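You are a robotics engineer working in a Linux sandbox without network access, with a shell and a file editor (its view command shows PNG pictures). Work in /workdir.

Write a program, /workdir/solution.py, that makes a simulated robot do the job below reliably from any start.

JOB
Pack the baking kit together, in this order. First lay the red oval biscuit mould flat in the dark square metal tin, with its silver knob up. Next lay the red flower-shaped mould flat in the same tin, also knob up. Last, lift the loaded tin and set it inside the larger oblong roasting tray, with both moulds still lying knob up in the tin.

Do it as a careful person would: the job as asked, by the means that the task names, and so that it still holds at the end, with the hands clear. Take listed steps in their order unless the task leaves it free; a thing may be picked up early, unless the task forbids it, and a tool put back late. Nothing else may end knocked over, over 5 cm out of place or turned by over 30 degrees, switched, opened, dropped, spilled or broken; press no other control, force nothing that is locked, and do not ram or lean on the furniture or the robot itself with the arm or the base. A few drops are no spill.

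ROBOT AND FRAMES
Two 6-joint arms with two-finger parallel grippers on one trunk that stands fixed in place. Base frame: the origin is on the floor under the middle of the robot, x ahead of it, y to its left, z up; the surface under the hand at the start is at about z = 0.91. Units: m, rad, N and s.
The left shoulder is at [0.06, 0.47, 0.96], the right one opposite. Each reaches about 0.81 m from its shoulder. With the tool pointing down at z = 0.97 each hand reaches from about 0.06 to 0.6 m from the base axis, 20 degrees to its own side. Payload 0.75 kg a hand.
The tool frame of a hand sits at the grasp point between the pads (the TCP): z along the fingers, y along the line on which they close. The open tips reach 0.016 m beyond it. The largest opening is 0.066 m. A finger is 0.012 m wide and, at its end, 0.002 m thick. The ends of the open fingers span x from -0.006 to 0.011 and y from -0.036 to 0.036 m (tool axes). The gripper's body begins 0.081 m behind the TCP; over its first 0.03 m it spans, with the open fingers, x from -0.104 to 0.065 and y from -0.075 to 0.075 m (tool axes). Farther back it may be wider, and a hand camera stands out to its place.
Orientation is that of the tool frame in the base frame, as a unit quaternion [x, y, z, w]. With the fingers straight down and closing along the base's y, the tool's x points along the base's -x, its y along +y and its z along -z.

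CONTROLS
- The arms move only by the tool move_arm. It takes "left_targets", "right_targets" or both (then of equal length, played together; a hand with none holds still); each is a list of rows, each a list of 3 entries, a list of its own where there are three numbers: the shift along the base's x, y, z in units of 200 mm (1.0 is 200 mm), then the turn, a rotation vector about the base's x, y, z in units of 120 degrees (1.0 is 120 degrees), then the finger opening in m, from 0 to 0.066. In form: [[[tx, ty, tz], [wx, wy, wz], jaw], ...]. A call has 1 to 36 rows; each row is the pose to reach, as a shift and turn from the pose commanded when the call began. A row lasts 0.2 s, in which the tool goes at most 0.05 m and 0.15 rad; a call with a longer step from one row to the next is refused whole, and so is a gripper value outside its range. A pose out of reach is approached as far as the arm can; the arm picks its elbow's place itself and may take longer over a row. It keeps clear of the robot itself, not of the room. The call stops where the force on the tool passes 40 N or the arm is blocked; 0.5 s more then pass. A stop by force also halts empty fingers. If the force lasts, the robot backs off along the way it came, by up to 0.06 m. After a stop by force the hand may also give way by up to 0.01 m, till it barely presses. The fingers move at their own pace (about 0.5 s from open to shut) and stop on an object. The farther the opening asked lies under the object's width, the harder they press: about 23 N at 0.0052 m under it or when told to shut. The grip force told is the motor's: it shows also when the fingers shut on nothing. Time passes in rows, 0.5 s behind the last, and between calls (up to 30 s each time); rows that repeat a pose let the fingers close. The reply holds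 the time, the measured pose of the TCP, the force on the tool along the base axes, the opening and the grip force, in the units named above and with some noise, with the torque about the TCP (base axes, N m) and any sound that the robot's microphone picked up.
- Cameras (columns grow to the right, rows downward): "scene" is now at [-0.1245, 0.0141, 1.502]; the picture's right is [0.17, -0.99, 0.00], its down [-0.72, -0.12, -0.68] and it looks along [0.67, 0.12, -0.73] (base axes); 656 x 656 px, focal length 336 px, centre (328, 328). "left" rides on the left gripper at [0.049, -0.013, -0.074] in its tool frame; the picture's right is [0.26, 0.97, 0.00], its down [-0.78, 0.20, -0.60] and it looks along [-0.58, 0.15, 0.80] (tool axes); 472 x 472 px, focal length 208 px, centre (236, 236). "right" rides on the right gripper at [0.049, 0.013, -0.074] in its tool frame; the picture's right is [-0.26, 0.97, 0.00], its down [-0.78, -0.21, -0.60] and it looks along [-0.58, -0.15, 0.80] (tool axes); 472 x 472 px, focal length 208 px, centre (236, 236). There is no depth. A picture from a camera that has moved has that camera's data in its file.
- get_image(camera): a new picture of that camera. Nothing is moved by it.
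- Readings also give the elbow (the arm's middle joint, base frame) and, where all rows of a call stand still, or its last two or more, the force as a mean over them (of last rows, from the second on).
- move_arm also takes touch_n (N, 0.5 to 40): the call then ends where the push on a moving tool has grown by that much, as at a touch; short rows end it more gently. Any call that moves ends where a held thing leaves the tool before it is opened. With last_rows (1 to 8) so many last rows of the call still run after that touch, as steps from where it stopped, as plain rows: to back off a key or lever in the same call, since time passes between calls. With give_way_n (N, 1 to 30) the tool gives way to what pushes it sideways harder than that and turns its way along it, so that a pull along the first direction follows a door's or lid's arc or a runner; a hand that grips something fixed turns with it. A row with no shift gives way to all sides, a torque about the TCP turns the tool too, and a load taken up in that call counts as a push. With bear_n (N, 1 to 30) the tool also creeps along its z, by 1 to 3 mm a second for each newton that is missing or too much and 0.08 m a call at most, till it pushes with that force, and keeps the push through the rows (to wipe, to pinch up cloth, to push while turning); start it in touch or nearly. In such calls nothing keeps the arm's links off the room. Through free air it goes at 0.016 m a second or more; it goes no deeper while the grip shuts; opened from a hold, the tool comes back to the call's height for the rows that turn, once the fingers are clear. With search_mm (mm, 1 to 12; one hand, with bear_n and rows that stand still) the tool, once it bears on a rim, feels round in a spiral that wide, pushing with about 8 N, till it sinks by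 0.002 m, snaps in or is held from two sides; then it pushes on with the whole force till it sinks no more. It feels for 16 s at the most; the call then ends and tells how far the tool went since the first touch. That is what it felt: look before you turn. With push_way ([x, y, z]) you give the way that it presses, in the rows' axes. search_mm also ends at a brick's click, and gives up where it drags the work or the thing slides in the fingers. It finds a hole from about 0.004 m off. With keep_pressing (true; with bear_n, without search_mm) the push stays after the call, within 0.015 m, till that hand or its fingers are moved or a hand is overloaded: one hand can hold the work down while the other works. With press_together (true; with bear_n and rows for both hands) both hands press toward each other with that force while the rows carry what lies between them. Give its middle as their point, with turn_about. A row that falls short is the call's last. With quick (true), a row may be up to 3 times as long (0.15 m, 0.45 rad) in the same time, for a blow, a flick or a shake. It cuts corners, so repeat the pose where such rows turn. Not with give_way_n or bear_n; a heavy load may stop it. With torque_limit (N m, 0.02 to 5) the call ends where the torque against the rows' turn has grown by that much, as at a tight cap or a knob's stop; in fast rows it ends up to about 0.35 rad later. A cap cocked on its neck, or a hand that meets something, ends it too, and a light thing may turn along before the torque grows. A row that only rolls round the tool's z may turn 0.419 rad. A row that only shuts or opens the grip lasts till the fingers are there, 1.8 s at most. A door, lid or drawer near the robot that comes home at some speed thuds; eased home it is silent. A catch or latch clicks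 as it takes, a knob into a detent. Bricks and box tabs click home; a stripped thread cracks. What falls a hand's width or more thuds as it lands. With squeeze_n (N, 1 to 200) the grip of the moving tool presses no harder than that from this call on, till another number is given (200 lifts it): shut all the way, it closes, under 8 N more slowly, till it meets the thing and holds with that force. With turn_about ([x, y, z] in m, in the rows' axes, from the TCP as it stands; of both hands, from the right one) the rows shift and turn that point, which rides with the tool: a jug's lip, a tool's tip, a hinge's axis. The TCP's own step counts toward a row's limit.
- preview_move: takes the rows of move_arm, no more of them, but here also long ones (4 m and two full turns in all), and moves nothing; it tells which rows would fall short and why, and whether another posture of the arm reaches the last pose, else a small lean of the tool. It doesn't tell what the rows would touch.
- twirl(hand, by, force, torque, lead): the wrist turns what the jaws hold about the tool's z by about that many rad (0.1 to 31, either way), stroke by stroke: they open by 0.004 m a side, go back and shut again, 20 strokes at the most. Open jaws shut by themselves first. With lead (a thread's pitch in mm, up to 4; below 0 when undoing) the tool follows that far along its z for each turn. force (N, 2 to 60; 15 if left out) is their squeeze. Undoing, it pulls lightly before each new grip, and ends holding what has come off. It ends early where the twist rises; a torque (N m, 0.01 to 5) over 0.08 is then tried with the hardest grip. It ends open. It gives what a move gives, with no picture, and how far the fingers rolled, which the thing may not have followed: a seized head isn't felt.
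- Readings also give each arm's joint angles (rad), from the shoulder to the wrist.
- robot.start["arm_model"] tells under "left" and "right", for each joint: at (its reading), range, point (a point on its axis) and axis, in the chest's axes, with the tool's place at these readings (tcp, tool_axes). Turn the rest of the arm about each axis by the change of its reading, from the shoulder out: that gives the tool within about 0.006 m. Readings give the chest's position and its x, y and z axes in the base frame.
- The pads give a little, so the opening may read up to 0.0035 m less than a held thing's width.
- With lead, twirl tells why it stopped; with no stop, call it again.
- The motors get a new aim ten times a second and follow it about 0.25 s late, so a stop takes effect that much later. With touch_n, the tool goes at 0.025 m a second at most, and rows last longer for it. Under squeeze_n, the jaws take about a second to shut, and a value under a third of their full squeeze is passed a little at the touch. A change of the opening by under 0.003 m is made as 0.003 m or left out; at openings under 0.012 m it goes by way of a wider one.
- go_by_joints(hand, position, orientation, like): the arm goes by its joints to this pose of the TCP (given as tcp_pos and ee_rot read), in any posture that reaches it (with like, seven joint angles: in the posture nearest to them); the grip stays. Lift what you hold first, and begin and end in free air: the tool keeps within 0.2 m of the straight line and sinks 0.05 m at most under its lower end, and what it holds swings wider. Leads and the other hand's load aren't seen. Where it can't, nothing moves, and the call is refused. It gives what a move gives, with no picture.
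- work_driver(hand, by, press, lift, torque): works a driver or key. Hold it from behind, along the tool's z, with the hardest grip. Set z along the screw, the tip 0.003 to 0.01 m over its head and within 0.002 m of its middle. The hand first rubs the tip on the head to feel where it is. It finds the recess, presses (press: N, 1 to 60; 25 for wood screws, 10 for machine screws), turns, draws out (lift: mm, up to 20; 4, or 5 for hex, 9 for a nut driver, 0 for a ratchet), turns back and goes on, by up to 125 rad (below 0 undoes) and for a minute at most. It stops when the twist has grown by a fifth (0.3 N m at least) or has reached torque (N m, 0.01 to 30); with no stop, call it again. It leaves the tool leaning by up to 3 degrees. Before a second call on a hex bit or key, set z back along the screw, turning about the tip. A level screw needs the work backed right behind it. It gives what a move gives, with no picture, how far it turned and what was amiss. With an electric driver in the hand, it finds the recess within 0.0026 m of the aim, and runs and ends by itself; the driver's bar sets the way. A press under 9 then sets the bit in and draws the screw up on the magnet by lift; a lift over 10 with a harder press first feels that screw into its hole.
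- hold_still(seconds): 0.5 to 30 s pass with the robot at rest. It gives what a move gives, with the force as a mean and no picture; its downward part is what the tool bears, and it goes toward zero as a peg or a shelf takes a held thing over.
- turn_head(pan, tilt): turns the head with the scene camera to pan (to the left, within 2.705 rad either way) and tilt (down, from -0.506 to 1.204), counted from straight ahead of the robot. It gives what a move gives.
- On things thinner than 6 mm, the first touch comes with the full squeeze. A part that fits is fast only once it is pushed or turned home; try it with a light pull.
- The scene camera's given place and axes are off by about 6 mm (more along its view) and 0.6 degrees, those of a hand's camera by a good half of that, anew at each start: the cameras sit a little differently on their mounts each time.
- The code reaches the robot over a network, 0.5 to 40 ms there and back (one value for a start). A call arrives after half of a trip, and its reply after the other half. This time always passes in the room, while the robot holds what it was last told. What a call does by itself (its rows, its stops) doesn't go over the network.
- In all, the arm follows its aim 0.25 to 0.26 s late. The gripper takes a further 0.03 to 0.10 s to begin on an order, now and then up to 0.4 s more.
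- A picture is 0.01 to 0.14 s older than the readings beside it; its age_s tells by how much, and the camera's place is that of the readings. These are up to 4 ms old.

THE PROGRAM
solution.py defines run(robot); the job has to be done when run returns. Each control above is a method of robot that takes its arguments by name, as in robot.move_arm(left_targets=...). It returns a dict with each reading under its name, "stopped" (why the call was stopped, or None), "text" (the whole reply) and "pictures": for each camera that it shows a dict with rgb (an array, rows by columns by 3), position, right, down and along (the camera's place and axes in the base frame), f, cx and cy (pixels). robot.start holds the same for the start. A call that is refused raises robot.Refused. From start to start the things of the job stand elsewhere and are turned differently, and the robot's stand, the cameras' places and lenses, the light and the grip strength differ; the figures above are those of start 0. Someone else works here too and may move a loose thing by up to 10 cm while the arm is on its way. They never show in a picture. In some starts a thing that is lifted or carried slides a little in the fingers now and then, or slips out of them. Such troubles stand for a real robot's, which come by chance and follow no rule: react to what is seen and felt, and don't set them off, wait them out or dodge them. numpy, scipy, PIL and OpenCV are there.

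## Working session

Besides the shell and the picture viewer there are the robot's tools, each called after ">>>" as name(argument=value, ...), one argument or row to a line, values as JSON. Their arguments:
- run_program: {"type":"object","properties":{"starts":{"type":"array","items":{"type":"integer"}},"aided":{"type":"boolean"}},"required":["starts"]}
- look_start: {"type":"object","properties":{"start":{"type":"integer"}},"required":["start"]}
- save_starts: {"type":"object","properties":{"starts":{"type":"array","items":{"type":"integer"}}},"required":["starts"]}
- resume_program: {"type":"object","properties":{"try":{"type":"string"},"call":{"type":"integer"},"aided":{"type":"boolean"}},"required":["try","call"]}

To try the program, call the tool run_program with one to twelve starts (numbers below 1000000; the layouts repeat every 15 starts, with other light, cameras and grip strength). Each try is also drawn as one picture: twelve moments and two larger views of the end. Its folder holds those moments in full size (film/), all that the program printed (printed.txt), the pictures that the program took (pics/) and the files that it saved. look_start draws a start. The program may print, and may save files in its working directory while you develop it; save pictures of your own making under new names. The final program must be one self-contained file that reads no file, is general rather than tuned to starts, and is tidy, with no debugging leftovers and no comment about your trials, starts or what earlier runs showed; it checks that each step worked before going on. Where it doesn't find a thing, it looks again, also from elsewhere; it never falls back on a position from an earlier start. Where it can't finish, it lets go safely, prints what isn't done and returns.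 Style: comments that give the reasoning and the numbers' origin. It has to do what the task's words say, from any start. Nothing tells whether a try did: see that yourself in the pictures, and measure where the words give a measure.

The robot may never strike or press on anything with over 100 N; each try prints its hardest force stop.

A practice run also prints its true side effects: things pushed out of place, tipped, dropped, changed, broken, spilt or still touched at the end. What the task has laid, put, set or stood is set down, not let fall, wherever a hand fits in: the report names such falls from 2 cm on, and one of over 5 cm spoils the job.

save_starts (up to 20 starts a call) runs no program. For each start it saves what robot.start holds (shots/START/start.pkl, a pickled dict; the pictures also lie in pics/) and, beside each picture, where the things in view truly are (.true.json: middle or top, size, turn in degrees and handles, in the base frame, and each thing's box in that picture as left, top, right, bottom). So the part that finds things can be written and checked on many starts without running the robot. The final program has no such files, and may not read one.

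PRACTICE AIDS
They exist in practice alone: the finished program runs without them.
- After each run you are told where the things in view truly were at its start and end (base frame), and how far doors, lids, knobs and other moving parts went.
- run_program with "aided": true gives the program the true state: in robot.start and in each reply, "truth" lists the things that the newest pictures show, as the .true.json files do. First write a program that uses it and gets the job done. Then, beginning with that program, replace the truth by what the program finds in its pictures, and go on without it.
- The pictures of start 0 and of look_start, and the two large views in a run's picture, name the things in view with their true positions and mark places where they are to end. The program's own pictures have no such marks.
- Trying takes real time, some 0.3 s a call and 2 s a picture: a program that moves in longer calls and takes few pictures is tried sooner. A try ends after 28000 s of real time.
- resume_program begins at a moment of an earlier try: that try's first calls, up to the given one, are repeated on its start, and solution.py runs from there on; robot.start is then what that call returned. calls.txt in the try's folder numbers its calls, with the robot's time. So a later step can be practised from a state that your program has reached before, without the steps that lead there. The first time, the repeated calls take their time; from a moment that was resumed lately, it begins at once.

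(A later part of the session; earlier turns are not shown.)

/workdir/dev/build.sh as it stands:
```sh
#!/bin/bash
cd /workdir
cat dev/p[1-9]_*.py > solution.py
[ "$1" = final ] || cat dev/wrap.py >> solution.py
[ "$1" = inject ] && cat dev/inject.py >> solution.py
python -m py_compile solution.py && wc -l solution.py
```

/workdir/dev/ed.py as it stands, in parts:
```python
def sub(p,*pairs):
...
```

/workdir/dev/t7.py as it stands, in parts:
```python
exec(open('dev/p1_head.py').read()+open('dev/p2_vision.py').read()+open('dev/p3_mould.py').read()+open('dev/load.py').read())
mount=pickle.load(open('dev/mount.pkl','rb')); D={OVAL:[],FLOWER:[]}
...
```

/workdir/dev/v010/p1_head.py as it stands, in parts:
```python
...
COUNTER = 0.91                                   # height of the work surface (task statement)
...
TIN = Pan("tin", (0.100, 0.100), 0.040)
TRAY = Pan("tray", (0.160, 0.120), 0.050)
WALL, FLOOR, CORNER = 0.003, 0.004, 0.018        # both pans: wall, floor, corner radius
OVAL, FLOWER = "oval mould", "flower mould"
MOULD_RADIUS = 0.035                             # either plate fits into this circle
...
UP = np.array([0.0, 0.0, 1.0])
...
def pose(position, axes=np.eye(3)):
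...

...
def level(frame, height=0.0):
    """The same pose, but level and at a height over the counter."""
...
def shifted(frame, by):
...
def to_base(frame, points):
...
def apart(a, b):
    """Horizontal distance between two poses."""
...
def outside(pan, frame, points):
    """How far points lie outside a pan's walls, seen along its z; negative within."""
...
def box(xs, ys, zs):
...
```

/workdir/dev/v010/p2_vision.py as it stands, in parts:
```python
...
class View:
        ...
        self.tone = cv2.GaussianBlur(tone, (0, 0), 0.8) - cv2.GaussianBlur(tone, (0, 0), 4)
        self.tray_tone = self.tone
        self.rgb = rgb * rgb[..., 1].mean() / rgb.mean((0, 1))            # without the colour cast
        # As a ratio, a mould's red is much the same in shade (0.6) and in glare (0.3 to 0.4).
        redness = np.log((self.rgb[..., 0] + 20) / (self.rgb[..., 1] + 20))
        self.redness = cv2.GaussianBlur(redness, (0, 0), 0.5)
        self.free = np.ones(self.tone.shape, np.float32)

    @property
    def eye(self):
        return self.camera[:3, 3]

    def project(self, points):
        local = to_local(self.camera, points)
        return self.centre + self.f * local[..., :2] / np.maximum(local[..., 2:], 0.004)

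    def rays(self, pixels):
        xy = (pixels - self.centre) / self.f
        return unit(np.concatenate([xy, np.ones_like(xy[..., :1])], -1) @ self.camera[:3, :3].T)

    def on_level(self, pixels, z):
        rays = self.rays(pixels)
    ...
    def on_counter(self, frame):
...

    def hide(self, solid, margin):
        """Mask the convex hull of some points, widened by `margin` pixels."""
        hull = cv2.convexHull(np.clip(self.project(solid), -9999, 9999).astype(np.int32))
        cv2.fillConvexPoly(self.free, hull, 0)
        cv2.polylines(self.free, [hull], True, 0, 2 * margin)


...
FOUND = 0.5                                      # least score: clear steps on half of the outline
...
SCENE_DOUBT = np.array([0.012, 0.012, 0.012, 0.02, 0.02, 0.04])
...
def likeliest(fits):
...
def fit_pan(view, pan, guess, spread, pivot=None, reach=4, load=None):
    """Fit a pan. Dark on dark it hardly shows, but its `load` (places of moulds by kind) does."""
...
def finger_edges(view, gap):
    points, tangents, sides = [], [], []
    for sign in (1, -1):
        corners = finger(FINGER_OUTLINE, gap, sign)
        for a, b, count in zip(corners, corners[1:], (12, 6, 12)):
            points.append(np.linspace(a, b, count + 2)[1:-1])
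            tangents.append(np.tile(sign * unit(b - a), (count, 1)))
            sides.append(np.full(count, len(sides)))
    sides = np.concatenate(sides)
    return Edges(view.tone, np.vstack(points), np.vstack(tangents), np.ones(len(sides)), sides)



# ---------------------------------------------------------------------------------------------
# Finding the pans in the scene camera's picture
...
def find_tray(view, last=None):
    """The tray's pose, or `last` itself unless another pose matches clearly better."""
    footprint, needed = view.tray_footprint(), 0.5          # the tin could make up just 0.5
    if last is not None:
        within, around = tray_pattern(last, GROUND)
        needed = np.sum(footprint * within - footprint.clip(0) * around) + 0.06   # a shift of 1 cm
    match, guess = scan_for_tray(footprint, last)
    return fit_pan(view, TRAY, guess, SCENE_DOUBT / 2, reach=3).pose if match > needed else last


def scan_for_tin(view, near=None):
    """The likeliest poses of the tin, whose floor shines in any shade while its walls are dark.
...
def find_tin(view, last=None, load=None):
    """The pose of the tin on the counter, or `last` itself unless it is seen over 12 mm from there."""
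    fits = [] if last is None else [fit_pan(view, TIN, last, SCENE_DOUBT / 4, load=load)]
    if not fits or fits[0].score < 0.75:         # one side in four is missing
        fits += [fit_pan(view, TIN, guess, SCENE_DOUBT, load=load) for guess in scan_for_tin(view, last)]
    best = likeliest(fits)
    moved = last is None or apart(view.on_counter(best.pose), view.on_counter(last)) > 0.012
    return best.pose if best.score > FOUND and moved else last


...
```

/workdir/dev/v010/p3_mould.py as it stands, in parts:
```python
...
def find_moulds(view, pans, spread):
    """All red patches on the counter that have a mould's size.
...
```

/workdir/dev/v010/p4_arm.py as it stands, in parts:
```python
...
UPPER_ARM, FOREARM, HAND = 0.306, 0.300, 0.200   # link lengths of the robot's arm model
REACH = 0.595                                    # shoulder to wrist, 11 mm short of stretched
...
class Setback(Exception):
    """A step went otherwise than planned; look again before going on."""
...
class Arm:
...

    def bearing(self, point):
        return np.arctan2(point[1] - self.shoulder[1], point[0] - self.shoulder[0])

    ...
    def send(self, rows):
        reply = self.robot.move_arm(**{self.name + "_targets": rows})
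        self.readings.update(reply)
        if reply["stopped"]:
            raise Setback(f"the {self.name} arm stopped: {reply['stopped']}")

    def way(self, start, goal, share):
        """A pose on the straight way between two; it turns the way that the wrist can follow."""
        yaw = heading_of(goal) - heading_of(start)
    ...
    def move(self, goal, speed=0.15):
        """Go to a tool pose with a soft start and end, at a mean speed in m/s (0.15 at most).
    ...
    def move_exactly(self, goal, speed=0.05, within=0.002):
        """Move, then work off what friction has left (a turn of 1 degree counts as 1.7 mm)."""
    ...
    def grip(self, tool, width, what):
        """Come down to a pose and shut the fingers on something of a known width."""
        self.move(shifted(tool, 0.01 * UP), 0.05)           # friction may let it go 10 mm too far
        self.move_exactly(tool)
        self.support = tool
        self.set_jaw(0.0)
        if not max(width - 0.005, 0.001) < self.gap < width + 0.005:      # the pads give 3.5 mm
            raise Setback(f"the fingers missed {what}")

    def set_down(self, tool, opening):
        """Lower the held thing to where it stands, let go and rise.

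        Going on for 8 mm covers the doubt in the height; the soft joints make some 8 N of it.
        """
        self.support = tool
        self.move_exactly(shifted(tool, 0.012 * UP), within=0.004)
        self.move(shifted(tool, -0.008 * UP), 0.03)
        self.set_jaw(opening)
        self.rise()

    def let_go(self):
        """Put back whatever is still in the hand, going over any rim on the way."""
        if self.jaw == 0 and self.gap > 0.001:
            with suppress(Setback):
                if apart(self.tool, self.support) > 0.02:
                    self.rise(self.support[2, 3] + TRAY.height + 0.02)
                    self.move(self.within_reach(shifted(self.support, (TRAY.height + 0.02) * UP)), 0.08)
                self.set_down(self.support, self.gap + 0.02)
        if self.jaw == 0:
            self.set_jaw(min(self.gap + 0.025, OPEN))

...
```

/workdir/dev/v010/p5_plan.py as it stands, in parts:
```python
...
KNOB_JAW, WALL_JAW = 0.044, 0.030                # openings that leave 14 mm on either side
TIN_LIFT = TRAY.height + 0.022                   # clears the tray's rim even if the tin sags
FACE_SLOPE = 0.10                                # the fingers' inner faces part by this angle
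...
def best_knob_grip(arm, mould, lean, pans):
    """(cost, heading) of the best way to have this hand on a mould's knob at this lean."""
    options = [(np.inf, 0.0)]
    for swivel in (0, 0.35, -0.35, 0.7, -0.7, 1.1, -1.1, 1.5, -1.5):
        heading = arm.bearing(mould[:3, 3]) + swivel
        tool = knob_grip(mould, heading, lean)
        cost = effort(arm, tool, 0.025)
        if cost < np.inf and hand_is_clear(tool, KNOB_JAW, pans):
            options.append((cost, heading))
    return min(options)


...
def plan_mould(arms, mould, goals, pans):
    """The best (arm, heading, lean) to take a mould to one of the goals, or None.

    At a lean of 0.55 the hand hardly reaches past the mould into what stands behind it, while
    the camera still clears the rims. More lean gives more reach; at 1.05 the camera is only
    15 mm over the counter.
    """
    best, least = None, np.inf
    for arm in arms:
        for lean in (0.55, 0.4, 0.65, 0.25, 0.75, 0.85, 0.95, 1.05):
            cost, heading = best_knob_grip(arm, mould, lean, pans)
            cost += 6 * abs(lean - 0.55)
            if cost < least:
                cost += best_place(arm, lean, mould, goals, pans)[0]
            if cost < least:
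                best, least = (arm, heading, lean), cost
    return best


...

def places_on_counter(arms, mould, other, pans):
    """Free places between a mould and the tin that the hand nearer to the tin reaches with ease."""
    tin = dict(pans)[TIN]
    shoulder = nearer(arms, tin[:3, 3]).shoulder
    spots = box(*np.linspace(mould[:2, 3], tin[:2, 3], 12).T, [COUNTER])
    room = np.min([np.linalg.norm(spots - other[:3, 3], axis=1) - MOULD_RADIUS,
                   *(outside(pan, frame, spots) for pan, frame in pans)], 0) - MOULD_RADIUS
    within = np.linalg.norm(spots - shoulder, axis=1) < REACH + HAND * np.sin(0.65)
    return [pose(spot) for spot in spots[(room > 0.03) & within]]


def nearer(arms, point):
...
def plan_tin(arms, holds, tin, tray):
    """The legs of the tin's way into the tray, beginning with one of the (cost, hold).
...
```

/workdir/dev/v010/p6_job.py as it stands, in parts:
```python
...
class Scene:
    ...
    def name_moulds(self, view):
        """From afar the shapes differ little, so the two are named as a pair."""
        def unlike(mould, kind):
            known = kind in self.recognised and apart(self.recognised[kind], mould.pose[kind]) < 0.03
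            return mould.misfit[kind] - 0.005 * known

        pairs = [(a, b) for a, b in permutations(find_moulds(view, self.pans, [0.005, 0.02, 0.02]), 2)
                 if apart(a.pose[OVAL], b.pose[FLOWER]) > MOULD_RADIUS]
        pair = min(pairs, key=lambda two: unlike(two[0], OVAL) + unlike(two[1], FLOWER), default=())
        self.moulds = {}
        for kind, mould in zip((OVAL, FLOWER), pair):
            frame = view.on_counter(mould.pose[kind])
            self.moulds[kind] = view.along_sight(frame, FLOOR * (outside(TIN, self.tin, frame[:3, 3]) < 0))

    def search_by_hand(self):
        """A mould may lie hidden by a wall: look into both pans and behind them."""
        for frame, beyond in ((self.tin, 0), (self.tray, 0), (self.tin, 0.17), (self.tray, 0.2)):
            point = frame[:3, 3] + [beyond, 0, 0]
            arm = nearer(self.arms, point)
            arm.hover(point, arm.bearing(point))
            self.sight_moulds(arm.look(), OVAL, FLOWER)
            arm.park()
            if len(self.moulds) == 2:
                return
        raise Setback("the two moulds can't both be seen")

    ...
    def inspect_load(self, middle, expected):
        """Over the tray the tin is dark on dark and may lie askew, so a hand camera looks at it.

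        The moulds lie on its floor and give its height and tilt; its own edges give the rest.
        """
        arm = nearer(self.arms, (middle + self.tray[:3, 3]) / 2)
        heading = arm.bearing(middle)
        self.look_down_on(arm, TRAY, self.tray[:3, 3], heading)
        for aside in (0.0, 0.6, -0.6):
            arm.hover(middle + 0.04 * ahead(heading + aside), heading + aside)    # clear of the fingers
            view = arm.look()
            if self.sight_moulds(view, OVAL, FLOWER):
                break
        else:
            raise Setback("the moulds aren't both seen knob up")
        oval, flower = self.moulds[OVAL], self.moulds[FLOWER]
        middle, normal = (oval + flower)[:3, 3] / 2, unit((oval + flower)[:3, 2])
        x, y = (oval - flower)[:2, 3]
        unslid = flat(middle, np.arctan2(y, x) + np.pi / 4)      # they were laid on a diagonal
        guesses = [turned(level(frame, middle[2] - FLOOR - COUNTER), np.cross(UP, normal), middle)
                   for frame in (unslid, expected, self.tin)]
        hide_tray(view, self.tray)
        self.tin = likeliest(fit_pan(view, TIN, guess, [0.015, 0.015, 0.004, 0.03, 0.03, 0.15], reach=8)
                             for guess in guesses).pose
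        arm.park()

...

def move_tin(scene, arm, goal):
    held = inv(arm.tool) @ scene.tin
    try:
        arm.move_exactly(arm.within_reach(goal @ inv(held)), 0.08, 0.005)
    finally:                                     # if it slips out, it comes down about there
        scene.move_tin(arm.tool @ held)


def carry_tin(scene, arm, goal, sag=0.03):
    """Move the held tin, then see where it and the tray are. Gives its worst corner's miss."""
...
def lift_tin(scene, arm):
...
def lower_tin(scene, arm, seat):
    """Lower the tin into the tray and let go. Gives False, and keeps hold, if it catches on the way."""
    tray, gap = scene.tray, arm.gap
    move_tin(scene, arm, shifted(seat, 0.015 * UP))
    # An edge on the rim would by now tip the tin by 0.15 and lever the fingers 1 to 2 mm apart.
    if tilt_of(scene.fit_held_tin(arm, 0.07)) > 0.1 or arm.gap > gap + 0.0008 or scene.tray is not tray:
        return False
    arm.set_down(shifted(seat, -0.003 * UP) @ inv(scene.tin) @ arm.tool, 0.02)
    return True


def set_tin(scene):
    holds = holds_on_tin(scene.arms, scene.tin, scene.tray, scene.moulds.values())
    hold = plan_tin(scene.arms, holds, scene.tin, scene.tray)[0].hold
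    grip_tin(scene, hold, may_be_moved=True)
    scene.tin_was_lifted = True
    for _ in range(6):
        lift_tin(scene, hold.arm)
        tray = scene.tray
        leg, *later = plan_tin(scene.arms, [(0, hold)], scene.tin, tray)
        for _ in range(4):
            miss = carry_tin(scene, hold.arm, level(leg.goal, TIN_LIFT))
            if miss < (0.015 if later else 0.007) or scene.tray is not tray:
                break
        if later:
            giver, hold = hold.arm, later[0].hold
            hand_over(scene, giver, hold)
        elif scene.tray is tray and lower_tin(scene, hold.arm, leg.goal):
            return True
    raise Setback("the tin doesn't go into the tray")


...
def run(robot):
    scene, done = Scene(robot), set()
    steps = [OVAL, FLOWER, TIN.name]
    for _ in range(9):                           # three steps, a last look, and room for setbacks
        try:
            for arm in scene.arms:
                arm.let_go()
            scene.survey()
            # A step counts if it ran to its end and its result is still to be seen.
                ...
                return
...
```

View /tmp/a.png

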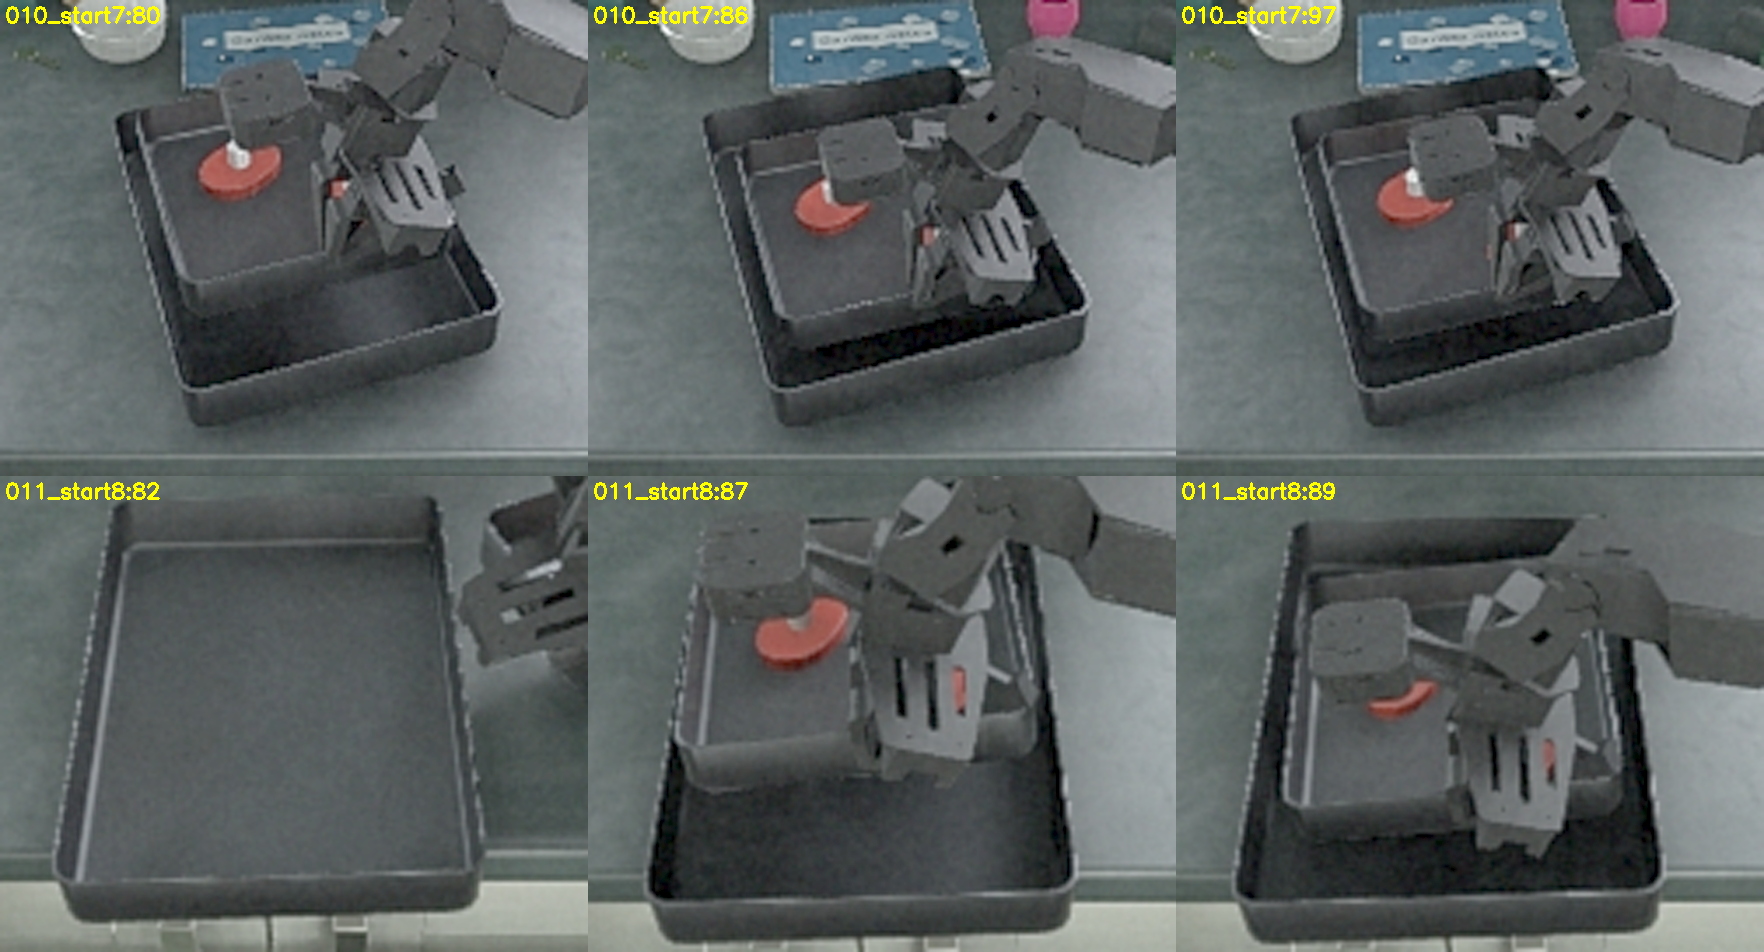

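```bash
cd /workdir; cat dev/ed.py; python - <<'E'
import sys; sys.path.insert(0,'dev')
from ed import *
sub('dev/p2_vision.py',
('''    def hide(self, solid, margin):''',
'''    def tells_apart(self, frame, last):
        """Whether a thing is seen farther from its last place than two fits differ (12 mm)."""
        return last is None or apart(self.on_counter(frame), self.on_counter(last)) > 0.012

    def hide(self, solid, margin):'''),
('''    return fit_pan(view, TRAY, guess, SCENE_DOUBT / 2, reach=3).pose if match > needed else last
''','''    if match < needed:
        return last
    found = fit_pan(view, TRAY, guess, SCENE_DOUBT / 2, reach=3).pose
    return found if view.tells_apart(found, last) else last
'''),
('''    """The pose of the tin on the counter, or `last` itself unless it is seen over 12 mm from there."""
    fits = [] if last is None else [fit_pan(view, TIN, last, SCENE_DOUBT / 4, load=load)]
    if not fits or fits[0].score < 0.75:         # one side in four is missing
        fits += [fit_pan(view, TIN, guess, SCENE_DOUBT, load=load) for guess in scan_for_tin(view, last)]
    best = likeliest(fits)
    moved = last is None or apart(view.on_counter(best.pose), view.on_counter(last)) > 0.012
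    return best.pose if best.score > FOUND and moved else last
''','''    """The pose of the tin on the counter, or `last` itself unless it is seen elsewhere."""
    fits = [] if last is None else [fit_pan(view, TIN, last, SCENE_DOUBT / 4, load=load)]
    # There is no need to search if three quarters of its outline, or of its load's, are in place.
    if not fits or np.nanmax([fits[0].score, *fits[0].support[4:]]) < 0.75:
        fits += [fit_pan(view, TIN, guess, SCENE_DOUBT, load=load)
                 for guess in scan_for_tin(view, last)]
    best = likeliest(fits)
    return best.pose if best.score > FOUND and view.tells_apart(best.pose, last) else last
'''),
('''np.ones(len(sides)), sides)



''','''np.ones(len(sides)), sides)


'''))
sub('dev/p4_arm.py',
('''            raise Setback(f"the {self.name} arm stopped: {reply['stopped']}")
''','''            raise Setback(f"the {self.name} arm stopped: {reply['stopped']}")
        if self.jaw == 0 and not self.holding:
            raise Setback(f"the {self.name} hand is empty")
'''),
('''    def bearing(self, point):''','''    @property
    def holding(self):
        """The thinnest thing to be held, the tin's wall, reads 2.5 mm."""
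        return self.jaw == 0 and self.gap > 0.001

    def bearing(self, point):'''),
('''        if not max(width - 0.005, 0.001) < self.gap < width + 0.005:      # the pads give 3.5 mm
''','''        if abs(self.gap - width) > 0.005:                   # the pads give 3.5 mm
'''),
('''        Going on for 8 mm covers the doubt in the height; the soft joints make some 8 N of it.
''','''        Going on for 7 mm covers the doubt in the height; the soft joints make some 10 N of it.
'''),
('''        self.move_exactly(shifted(tool, 0.012 * UP), within=0.004)
        self.move(shifted(tool, -0.008 * UP), 0.03)
''','''        self.move_exactly(shifted(tool, 0.012 * UP), within=0.004)
        with suppress(Setback):                             # a stop, too, means that it is down
            self.move(shifted(tool, -0.007 * UP), 0.03)
'''),
('''        if self.jaw == 0 and self.gap > 0.001:
            with''','''        if self.holding:
            with'''))
sub('dev/p5_plan.py',
('TRAY.height + 0.022                   # clears the tray\'s rim even if the tin sags','TRAY.height + 0.027                   # the loaded arm may sag by 15 mm unseen'),
('''def places_on_counter(arms, mould, other, pans):
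    """Free places between a mould and the tin that the hand nearer to the tin reaches with ease."""
    tin = dict(pans)[TIN]
    shoulder = nearer(arms, tin[:3, 3]).shoulder
    spots = box(*np.linspace(mould[:2, 3], tin[:2, 3], 12).T, [COUNTER])
    room = np.min([np.linalg.norm(spots - other[:3, 3], axis=1) - MOULD_RADIUS,
                   *(outside(pan, frame, spots) for pan, frame in pans)], 0) - MOULD_RADIUS
    within = np.linalg.norm(spots - shoulder, axis=1) < REACH + HAND * np.sin(0.65)
    return [pose(spot) for spot in spots[(room > 0.03) & within]]
''','''def places_on_the_way(arms, mould, other, pans):
    """Free places, towards the tin or in the tray, that the hand nearer to the tin reaches well."""
    tin, tray = dict(pans)[TIN], dict(pans)[TRAY]
    spots = np.vstack([box(*np.linspace(mould[:2, 3], tin[:2, 3], 12).T, [COUNTER]),
                       to_base(tray, box((-0.08, 0, 0.08), (-0.04, 0.04), [FLOOR]))])
    room = np.min([np.linalg.norm(spots - other[:3, 3], axis=1) - MOULD_RADIUS,
                   outside(TIN, tin, spots), np.abs(outside(TRAY, tray, spots))], 0)
    return [pose(spot) for spot in spots[room > MOULD_RADIUS + 0.03]
            if best_knob_grip(nearer(arms, tin[:3, 3]), pose(spot), 0.55, pans)[0] < 2]
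'''))
sub('dev/p6_job.py',
('places_on_counter','places_on_the_way'),
('''        pairs = [(a, b) for a, b in permutations(find_moulds(view, self.pans, [0.005, 0.02, 0.02]), 2)
                 if apart(a.pose[OVAL], b.pose[FLOWER]) > MOULD_RADIUS]
''','''        def by_a_wall(mould):                    # which may hide a part of it
            return any(outside(*pan, mould.pose[OVAL][:3, 3]) < 0.08 for pan in self.pans)

        found = [mould for mould in find_moulds(view, self.pans, [0.005, 0.02, 0.02])
                 if mould.knob_up or by_a_wall(mould)]
        pairs = [(a, b) for a, b in permutations(found, 2)
                 if apart(a.pose[OVAL], b.pose[FLOWER]) > MOULD_RADIUS]
'''),
("the two moulds can't both be seen\"","the moulds aren't both seen knob up\""),
('''    move_tin(scene, arm, shifted(seat, 0.015 * UP))
''','''    try:
        steer_tin(scene, arm, shifted(seat, 0.015 * UP))
    except Setback:
        if arm.holding:
            return False
        raise
'''),
('def move_tin(scene, arm, goal)','def steer_tin(scene, arm, goal)'),
('    move_tin(scene, arm, goal)\n','    steer_tin(scene, arm, goal)\n'),
('arm.set_down(shifted(seat, -0.003 * UP) @ inv','arm.set_down(seat @ inv'),
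('''    for _ in range(6):
        lift_tin(scene, hold.arm)
        tray = scene.tray
        leg, *later = plan_tin(scene.arms, [(0, hold)], scene.tin, tray)
        for _ in range(4):
            miss = carry_tin(scene, hold.arm, level(leg.goal, TIN_LIFT))
''','''    aside = 0.0                                  # from the tray's middle line
    for _ in range(6):
        lift_tin(scene, hold.arm)
        tray = scene.tray
        leg, *later = plan_tin(scene.arms, [(0, hold)], scene.tin, tray)
        goal = shifted(leg.goal, aside * tray[:3, 1])
        for _ in range(4):
            miss = carry_tin(scene, hold.arm, level(goal, TIN_LIFT))
'''),
('''        elif scene.tray is tray and lower_tin(scene, hold.arm, leg.goal):
            return True
''','''        elif scene.tray is tray:
            if lower_tin(scene, hold.arm, goal):
                return True
            aside = -aside or 0.012              # it caught on one of the long sides: try both
'''),
('range(9):                           # three','range(12):                          # three'))
s=open('dev/inject.py').read()
import re
s=re.sub(r'_INJ=.*',"_INJ={7:[('tin',.82)],0:[('tinl',.7)],10:[('tin',.75)],8:[('tin',.6)],9:[('tinl',.6)],3:[('tin',.4)],12:[('tin',1.0)],4:[('tin',.85)]}",s)
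open('dev/inject.py','w').write(s)
E
dev/build.sh inject; export OMP_NUM_THREADS=1; (python dev/t13.py 0 4 > /tmp/o0 & python dev/t13.py 1 4 >/tmp/o1; wait); grep -hE 'FAIL|via' /tmp/o0 /tmp/o1
```

```text
def sub(p,*pairs):
    s=open(p).read()
    for a,b in pairs:
        assert s.count(a)==1,(p,a,s.count(a))
        s=s.replace(a,b)
    open(p,'w').write(s)
def cut(p,a,b,new):
    s=open(p).read(); i=s.index(a); j=s.index(b,i+1) if b else len(s); open(p,'w').write(s[:i]+new+s[j:])
1530 solution.py
13 oval mould [0.486 0.044] -109 FAIL pick oval mould
13 tray [0.379 0.199] 91 FAIL pick oval mould
('oval mould', 'FAIL pick oval mould') 1
('tray', 'FAIL pick oval mould') 1
1 oval mould [0.564 0.008] 107 FAIL pick oval mould
13 tray [0.4   0.112] 91 FAIL pick oval mould
('oval mould', 'FAIL pick oval mould') 1
('oval mould', 'ok via') 1
('tray', 'FAIL pick oval mould') 1
```

```bash
cd /workdir; python - <<'E'
import sys; sys.path.insert(0,'dev')
from ed import *
sub('dev/p5_plan.py',
('for swivel in (0, 0.35, -0.35, 0.7, -0.7, 1.1, -1.1, 1.5, -1.5):','for swivel in np.linspace(-1.5, 1.5, 13):'),
('(0.55, 0.4, 0.65, 0.25, 0.75, 0.85, 0.95, 1.05)','(0.55, 0.6, 0.65, 0.45, 0.75, 0.35, 0.85, 0.25, 0.95, 1.05)'),
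('tin[:2, 3], 12).T','tin[:2, 3], 9).T'))
E
dev/build.sh inject; export OMP_NUM_THREADS=1; (python dev/t13.py 0 4 > /tmp/o0 & python dev/t13.py 1 4 >/tmp/o1; wait); grep -hE 'FAIL|via' /tmp/o0 /tmp/o1
```

```text
1530 solution.py
('oval mould', 'ok via') 1
1 oval mould [0.564 0.008] 107 FAIL pick oval mould
13 tray [0.4   0.112] 91 FAIL pick oval mould
('oval mould', 'FAIL pick oval mould') 1
('tray', 'FAIL pick oval mould') 1
```

>>> run_program(
  starts=[22,15,25,23,24,18,27,19],
  aided=true,
)

```text
start 22: the program ran to its end; ended at 296 s after 183 calls; force stops 0; side effects: oval biscuit mould doesn't lie flat; flower biscuit mould doesn't lie flat; brownie tray was let fall 3 cm into its place; picture: runs/014_start22/film.png
truly, at the start (base frame, m): oval biscuit mould middle [0.541, -0.158, 0.925], turned -63.0 degrees; brownie tray top [0.342, -0.264, 0.914], turned -176.0 degrees; flower biscuit mould middle [0.523, -0.327, 0.925], turned -26.0 degrees; brownie tray middle [0.342, -0.264, 0.93], turned -176.0 degrees; roasting tray top [0.441, 0.063, 0.914], turned 19.0 degrees
truly, at the end (base frame, m): oval biscuit mould middle [0.413, 0.087, 0.943], turned -93.0 degrees; brownie tray top [0.421, 0.023, 0.943], turned -163.0 degrees; flower biscuit mould middle [0.396, -0.009, 0.964], turned -5.0 degrees; brownie tray middle [0.42, 0.026, 0.958], turned -163.0 degrees; roasting tray top [0.441, 0.063, 0.914], turned 19.0 degrees; window top drawer middle [0.452, -0.639, 0.768], slid to 0.0 (shut 0.0, open 0.42)
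truly, parts that move: window top drawer slides from 0 (shut) to 420 (open) mm: 0 at the start, 0 to 0 on the way, 0 at the end; spray trigger turns from 0 (shut) to 22 (open) degrees: -0 at the start, -0 to -0 on the way, -0 at the end; extractor wall switch turns from -9 (shut) to 9 (open) degrees: -9 at the start, -9 to -9 on the way, -9 at the end; soap plunger slides from 0 (shut) to 14 (open) mm: -0 at the start, -0 to -0 on the way, -0 at the end; left cupboard right door turns from 0 (shut) to 100 (open) degrees: 0 at the start, 0 to 0 on the way, 0 at the end
41 Setback: the flower mould has been moved.
86 injected tin 0.0
87 Setback: the right arm stopped: INJECTED the held thing left the tool.
103 Setback: the moulds aren't both seen knob up.
114 Setback: the moulds aren't both seen knob up.
125 Setback: the moulds aren't both seen knob up.
136 Setback: the moulds aren't both seen knob up.
147 Setback: the moulds aren't both seen knob up.
158 Setback: the moulds aren't both seen knob up.
169 Setback: the moulds aren't both seen knob up.
180 Setback: the moulds aren't both seen knob up.
181 Not in place: tin

start 15: the program ran to its end; ended at 231 s after 155 calls; force stops 0; side effects: none; picture: runs/014_start15/film.png
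truly, at the start (base frame, m): oval biscuit mould middle [0.58, -0.007, 0.925], turned 123.0 degrees; brownie tray top [0.372, -0.155, 0.914], turned -82.0 degrees; flower biscuit mould middle [0.561, -0.224, 0.925], turned 77.0 degrees; brownie tray middle [0.372, -0.155, 0.93], turned -82.0 degrees; roasting tray top [0.38, 0.277, 0.914], turned 39.0 degrees; roasting tray middle [0.38, 0.277, 0.935], turned 39.0 degrees; bin liner roll middle [0.676, -0.129, 0.938], turned -122.0 degrees
truly, at the end (base frame, m): oval biscuit mould middle [0.37, 0.328, 0.933], turned 144.0 degrees; brownie tray top [0.364, 0.274, 0.918], turned -50.0 degrees; flower biscuit mould middle [0.362, 0.239, 0.933], turned 127.0 degrees; brownie tray middle [0.364, 0.274, 0.934], turned -50.0 degrees; roasting tray top [0.38, 0.277, 0.914], turned 39.0 degrees; roasting tray middle [0.38, 0.277, 0.935], turned 39.0 degrees; window top drawer middle [0.452, -0.539, 0.768], slid to 0.0 (shut 0.0, open 0.42)
truly, parts that move: window top drawer slides from 0 (shut) to 420 (open) mm: 0 at the start, 0 to 0 on the way, 0 at the end; spray trigger turns from 0 (shut) to 22 (open) degrees: -0 at the start, -0 to -0 on the way, -0 at the end; extractor wall switch turns from -9 (shut) to 9 (open) degrees: -9 at the start, -9 to -9 on the way, -9 at the end; soap plunger slides from 0 (shut) to 14 (open) mm: -0 at the start, -0 to -0 on the way, -0 at the end; left cupboard right door turns from 0 (shut) to 100 (open) degrees: 0 at the start, 0 to 0 on the way, 0 at the end; back door socket right switch turns from -9 (shut) to 9 (open) degrees: -9 at the start, -9 to -9 on the way, -9 at the end; back door socket left switch turns from -9 (shut) to 9 (open) degrees: -9 at the start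, -9 to -9 on the way, -9 at the end
101 injected tin 0.0
102 Setback: the left arm stopped: INJECTED the held thing left the tool.
153 The kit is packed.

start 25: the program ran to its end; ended at 283 s after 166 calls; force stops 0; side effects: brownie tray was let fall 4 cm into its place; picture: runs/014_start25/film.png
truly, at the start (base frame, m): oval biscuit mould middle [0.552, -0.148, 0.925], turned -8.0 degrees; brownie tray top [0.331, -0.254, 0.914], turned 166.0 degrees; flower biscuit mould middle [0.537, -0.317, 0.925], turned 23.0 degrees; brownie tray middle [0.331, -0.254, 0.93], turned 166.0 degrees; roasting tray top [0.367, 0.089, 0.914], turned -84.0 degrees; gate key middle [0.705, 0.386, 0.911], turned -125.0 degrees; shed key middle [0.731, 0.459, 0.911], turned -70.0 degrees; roasting tray middle [0.367, 0.089, 0.935], turned -84.0 degrees; small white bowl middle [0.72, 0.298, 0.933], turned -90.0 degrees; bin liner roll middle [0.676, -0.179, 0.938], turned -122.0 degrees; spray trigger middle [0.74, -0.28, 1.123], turned to -0.0 degrees (shut 0.0, open 22.0); kitchen spray bottle middle [0.74, -0.313, 1.044], turned -90.0 degrees; dog brush middle [0.8, 0.44, 0.935], turned -96.0 degrees; back door socket left switch middle [0.831, 0.373, 1.109], turned to -9.0 degrees (shut -9.0, open 9.0); back door socket right switch middle [0.831, 0.355, 1.109], turned to -9.0 degrees (shut -9.0, open 9.0)
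truly, at the end (base frame, m): oval biscuit mould middle [0.401, 0.148, 0.933], turned -11.0 degrees; brownie tray top [0.373, 0.078, 0.918], turned -174.0 degrees; flower biscuit mould middle [0.332, 0.137, 0.933], turned 55.0 degrees; brownie tray middle [0.373, 0.078, 0.934], turned -174.0 degrees; roasting tray top [0.367, 0.089, 0.914], turned -84.0 degrees; window top drawer middle [0.452, -0.589, 0.768], slid to 0.0 (shut 0.0, open 0.42)
truly, parts that move: spray trigger turns from 0 (shut) to 22 (open) degrees: -0 at the start, -0 to -0 on the way, -0 at the end; back door socket left switch turns from -9 (shut) to 9 (open) degrees: -9 at the start, -9 to -9 on the way, -9 at the end; back door socket right switch turns from -9 (shut) to 9 (open) degrees: -9 at the start, -9 to -9 on the way, -9 at the end; window top drawer slides from 0 (shut) to 420 (open) mm: 0 at the start, 0 to 0 on the way, 0 at the end; extractor wall switch turns from -9 (shut) to 9 (open) degrees: -9 at the start, -9 to -9 on the way, -9 at the end; soap plunger slides from 0 (shut) to 14 (open) mm: -0 at the start, -0 to -0 on the way, -0 at the end; window second drawer slides from 0 (shut) to 420 (open) mm: 0 at the start, 0 to 0 on the way, 0 at the end
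70 injected tin 0.0
71 Setback: the right arm stopped: INJECTED the held thing left the tool.
105 Setback: the left arm stopped: stopped in row 1 (left hand): the held thing left the tool; the commanded pose is now the measured one.
115 Setback: no hand can bring the tin into the tray from where it is.
122 Setback: no hand can bring the tin into the tray from where it is.
129 Setback: no hand can bring the tin into the tray from where it is.
136 Setback: no hand can bring the tin into the tray from where it is.
143 Setback: no hand can bring the tin into the tray from where it is.
150 Setback: no hand can bring the tin into the tray from where it is.
157 Setback: no hand can bring the tin into the tray from where it is.
164 Setback: no hand can bring the tin into the tray from where it is.
164 Not in place: tin

start 23: the program ran to its end; ended at 217 s after 140 calls; force stops 0; side effects: none; picture: runs/014_start23/film.png
truly, at the start (base frame, m): oval biscuit mould middle [0.558, -0.259, 0.925], turned 69.0 degrees; brownie tray top [0.376, -0.302, 0.914], turned -69.0 degrees; flower biscuit mould middle [0.564, -0.405, 0.925], turned -33.0 degrees; brownie tray middle [0.376, -0.302, 0.93], turned -69.0 degrees; roasting tray top [0.35, 0.047, 0.914], turned -178.0 degrees; roasting tray middle [0.35, 0.047, 0.935], turned -178.0 degrees; spray trigger middle [0.74, -0.33, 1.123], turned to -0.0 degrees (shut 0.0, open 22.0); bin liner roll middle [0.676, -0.229, 0.938], turned -122.0 degrees
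truly, at the end (base frame, m): oval biscuit mould middle [0.421, -0.008, 0.933], turned 156.0 degrees; brownie tray top [0.361, 0.054, 0.918], turned 4.0 degrees; flower biscuit mould middle [0.342, -0.015, 0.933], turned 64.0 degrees; brownie tray middle [0.361, 0.054, 0.934], turned 4.0 degrees; roasting tray top [0.35, 0.047, 0.914], turned -178.0 degrees; window top drawer middle [0.452, -0.639, 0.768], slid to 0.0 (shut 0.0, open 0.42)
truly, parts that move: spray trigger turns from 0 (shut) to 22 (open) degrees: -0 at the start, -0 to -0 on the way, -0 at the end; window top drawer slides from 0 (shut) to 420 (open) mm: 0 at the start, 0 to 0 on the way, 0 at the end; soap plunger slides from 0 (shut) to 14 (open) mm: -0 at the start, -0 to -0 on the way, -0 at the end; left cupboard right door turns from 0 (shut) to 100 (open) degrees: 0 at the start, 0 to 0 on the way, 0 at the end
70 injected tin 0.0
71 Setback: the right arm stopped: INJECTED the held thing left the tool.
92 Setback: the right hand is empty.
138 The kit is packed.

start 24: the program ran to its end; ended at 201 s after 133 calls; force stops 0; side effects: brownie tray was dropped, not set down; brownie tray was let fall 6 cm into its place; picture: runs/014_start24/film.png
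truly, at the start (base frame, m): oval biscuit mould middle [0.553, -0.147, 0.925], turned 112.0 degrees; brownie tray top [0.38, -0.265, 0.914], turned 86.0 degrees; flower biscuit mould middle [0.547, -0.297, 0.925], turned 86.0 degrees; brownie tray middle [0.38, -0.265, 0.93], turned 86.0 degrees; roasting tray top [0.373, 0.178, 0.914], turned -92.0 degrees; roasting tray middle [0.373, 0.178, 0.935], turned -92.0 degrees; bin liner roll middle [0.676, -0.179, 0.938], turned -122.0 degrees; spray trigger middle [0.74, -0.28, 1.123], turned to -0.0 degrees (shut 0.0, open 22.0); kitchen spray bottle middle [0.74, -0.313, 1.044], turned -90.0 degrees
truly, at the end (base frame, m): oval biscuit mould middle [0.404, 0.199, 0.933], turned 117.0 degrees; brownie tray top [0.372, 0.157, 0.918], turned 88.0 degrees; flower biscuit mould middle [0.333, 0.134, 0.933], turned 97.0 degrees; brownie tray middle [0.372, 0.157, 0.934], turned 88.0 degrees; roasting tray top [0.373, 0.178, 0.914], turned -92.0 degrees; window top drawer middle [0.452, -0.589, 0.768], slid to 0.0 (shut 0.0, open 0.42)
truly, parts that move: spray trigger turns from 0 (shut) to 22 (open) degrees: -0 at the start, -0 to -0 on the way, -0 at the end; window top drawer slides from 0 (shut) to 420 (open) mm: 0 at the start, 0 to 0 on the way, 0 at the end; extractor wall switch turns from -9 (shut) to 9 (open) degrees: -9 at the start, -9 to -9 on the way, -9 at the end; soap plunger slides from 0 (shut) to 14 (open) mm: -0 at the start, -0 to -0 on the way, -0 at the end; window second drawer slides from 0 (shut) to 420 (open) mm: 0 at the start, 0 to 0 on the way, 0 at the end; left cupboard left door turns from 0 (shut) to 100 (open) degrees: 0 at the start, 0 to 0 on the way, 0 at the end
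91 injected tin 0.0
92 Setback: the left arm stopped: INJECTED the held thing left the tool.
131 The kit is packed.

start 18: the program ran to its end; ended at 359 s after 222 calls; force stops 2, the hardest at 40 N; side effects: none; picture: runs/014_start18/film.png
truly, at the start (base frame, m): oval biscuit mould middle [0.552, -0.141, 0.925], turned -3.0 degrees; brownie tray top [0.373, -0.213, 0.914], turned 178.0 degrees; flower biscuit mould middle [0.535, -0.26, 0.925], turned -156.0 degrees; brownie tray middle [0.373, -0.213, 0.93], turned 178.0 degrees; roasting tray top [0.438, 0.081, 0.914], turned -171.0 degrees; roasting tray middle [0.438, 0.081, 0.935], turned -171.0 degrees; spray trigger middle [0.74, -0.28, 1.123], turned to -0.0 degrees (shut 0.0, open 22.0); kitchen spray bottle middle [0.74, -0.313, 1.044], turned -90.0 degrees; bin liner roll middle [0.676, -0.179, 0.938], turned -122.0 degrees; window top drawer middle [0.452, -0.589, 0.768], slid to 0.0 (shut 0.0, open 0.42); soap plunger middle [0.744, -0.62, 1.06], slid to -0.0 (shut 0.0, open 0.014); succulent tray middle [0.835, -0.393, 1.149], turned -90.0 degrees; hand soap bottle middle [0.75, -0.62, 0.972], turned -90.0 degrees
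truly, at the end (base frame, m): oval biscuit mould middle [0.486, 0.055, 0.933], turned 11.0 degrees; brownie tray top [0.436, 0.12, 0.918], turned -172.0 degrees; flower biscuit mould middle [0.407, 0.048, 0.933], turned -112.0 degrees; brownie tray middle [0.436, 0.12, 0.934], turned -172.0 degrees; roasting tray top [0.452, 0.12, 0.914], turned -171.0 degrees; window top drawer middle [0.452, -0.589, 0.768], slid to 0.0 (shut 0.0, open 0.42)
truly, parts that move: spray trigger turns from 0 (shut) to 22 (open) degrees: -0 at the start, -0 to -0 on the way, -0 at the end; window top drawer slides from 0 (shut) to 420 (open) mm: 0 at the start, 0 to 0 on the way, 0 at the end; soap plunger slides from 0 (shut) to 14 (open) mm: -0 at the start, -0 to -0 on the way, -0 at the end; extractor wall switch turns from -9 (shut) to 9 (open) degrees: -9 at the start, -9 to -9 on the way, -9 at the end; left cupboard right door turns from 0 (shut) to 100 (open) degrees: 0 at the start, 0 to 0 on the way, 0 at the end
42 Setback: the flower mould has been moved.
88 injected tin 0.0
89 Setback: the right arm stopped: INJECTED the held thing left the tool.
113 Setback: the right hand is empty.
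130 Setback: the right arm stopped: stopped in row 4 (right hand): the force on the tool passed its limit at 40 N (the readings are from after the stop); the commanded pose is now the measured one.
152 Setback: the right arm stopped: stopped in row 3 (right hand): the force on the tool passed its limit at 40 N (the readings are from after the stop); the commanded pose is now the measured one.
220 The kit is packed.

start 27: the program ran to its end; ended at 210 s after 137 calls; force stops 0; side effects: none; picture: runs/014_start27/film.png
truly, at the start (base frame, m): oval biscuit mould middle [0.557, -0.149, 0.925], turned 130.0 degrees; brownie tray top [0.384, -0.316, 0.914], turned -2.0 degrees; flower biscuit mould middle [0.575, -0.412, 0.925], turned -107.0 degrees; brownie tray middle [0.384, -0.316, 0.93], turned -2.0 degrees; roasting tray top [0.415, 0.118, 0.914], turned 51.0 degrees; roasting tray middle [0.415, 0.118, 0.935], turned 51.0 degrees
truly, at the end (base frame, m): oval biscuit mould middle [0.407, 0.151, 0.933], turned 177.0 degrees; brownie tray top [0.405, 0.104, 0.918], turned 51.0 degrees; flower biscuit mould middle [0.42, 0.052, 0.933], turned -39.0 degrees; brownie tray middle [0.405, 0.104, 0.934], turned 51.0 degrees; roasting tray top [0.415, 0.118, 0.914], turned 51.0 degrees; window top drawer middle [0.452, -0.639, 0.768], slid to 0.0 (shut 0.0, open 0.42)
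truly, parts that move: window top drawer slides from 0 (shut) to 420 (open) mm: 0 at the start, 0 to 0 on the way, 0 at the end; spray trigger turns from 0 (shut) to 22 (open) degrees: -0 at the start, -0 to -0 on the way, -0 at the end; extractor wall switch turns from -9 (shut) to 9 (open) degrees: -9 at the start, -9 to -9 on the way, -9 at the end; soap plunger slides from 0 (shut) to 14 (open) mm: -0 at the start, -0 to -0 on the way, -0 at the end; back door socket right switch turns from -9 (shut) to 9 (open) degrees: -9 at the start, -9 to -9 on the way, -9 at the end; back door socket left switch turns from -9 (shut) to 9 (open) degrees: -9 at the start, -9 to -9 on the way, -9 at the end
68 Setback: the right arm stopped: stopped in row 5 (right hand): the held thing left the tool; the commanded pose is now the measured one.
88 injected tin 0.0
89 Setback: the right arm stopped: INJECTED the held thing left the tool.
135 The kit is packed.

start 19: the program ran to its end; ended at 228 s after 152 calls; force stops 0; side effects: none; picture: runs/014_start19/film.png
truly, at the start (base frame, m): oval biscuit mould middle [0.537, -0.173, 0.925], turned -98.0 degrees; brownie tray top [0.382, -0.37, 0.914], turned 100.0 degrees; flower biscuit mould middle [0.556, -0.373, 0.925], turned -103.0 degrees; brownie tray middle [0.382, -0.37, 0.93], turned 100.0 degrees; roasting tray top [0.425, 0.07, 0.914], turned 178.0 degrees
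truly, at the end (base frame, m): oval biscuit mould middle [0.403, 0.132, 0.933], turned -37.0 degrees; brownie tray top [0.443, 0.064, 0.918], turned 178.0 degrees; flower biscuit mould middle [0.481, 0.127, 0.933], turned -16.0 degrees; brownie tray middle [0.443, 0.064, 0.934], turned 178.0 degrees; roasting tray top [0.425, 0.07, 0.914], turned 178.0 degrees; window top drawer middle [0.452, -0.639, 0.768], slid to 0.0 (shut 0.0, open 0.42)
truly, parts that move: window top drawer slides from 0 (shut) to 420 (open) mm: 0 at the start, 0 to 0 on the way, 0 at the end; spray trigger turns from 0 (shut) to 22 (open) degrees: -0 at the start, -0 to -0 on the way, -0 at the end; extractor wall switch turns from -9 (shut) to 9 (open) degrees: -9 at the start, -9 to -9 on the way, -9 at the end; soap plunger slides from 0 (shut) to 14 (open) mm: -0 at the start, -0 to -0 on the way, -0 at the end; window second drawer slides from 0 (shut) to 420 (open) mm: 0 at the start, 0 to 0 on the way, 0 at the end; left cupboard right door turns from 0 (shut) to 100 (open) degrees: 0 at the start, 0 to 0 on the way, 0 at the end
69 Setback: the right arm stopped: stopped in row 5 (right hand): the held thing left the tool; the commanded pose is now the measured one.
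84 Setback: the right arm stopped: stopped in row 5 (right hand): the held thing left the tool; the commanded pose is now the measured one.
101 injected tin 0.0
102 Setback: the right arm stopped: INJECTED the held thing left the tool.
150 The kit is packed.
```

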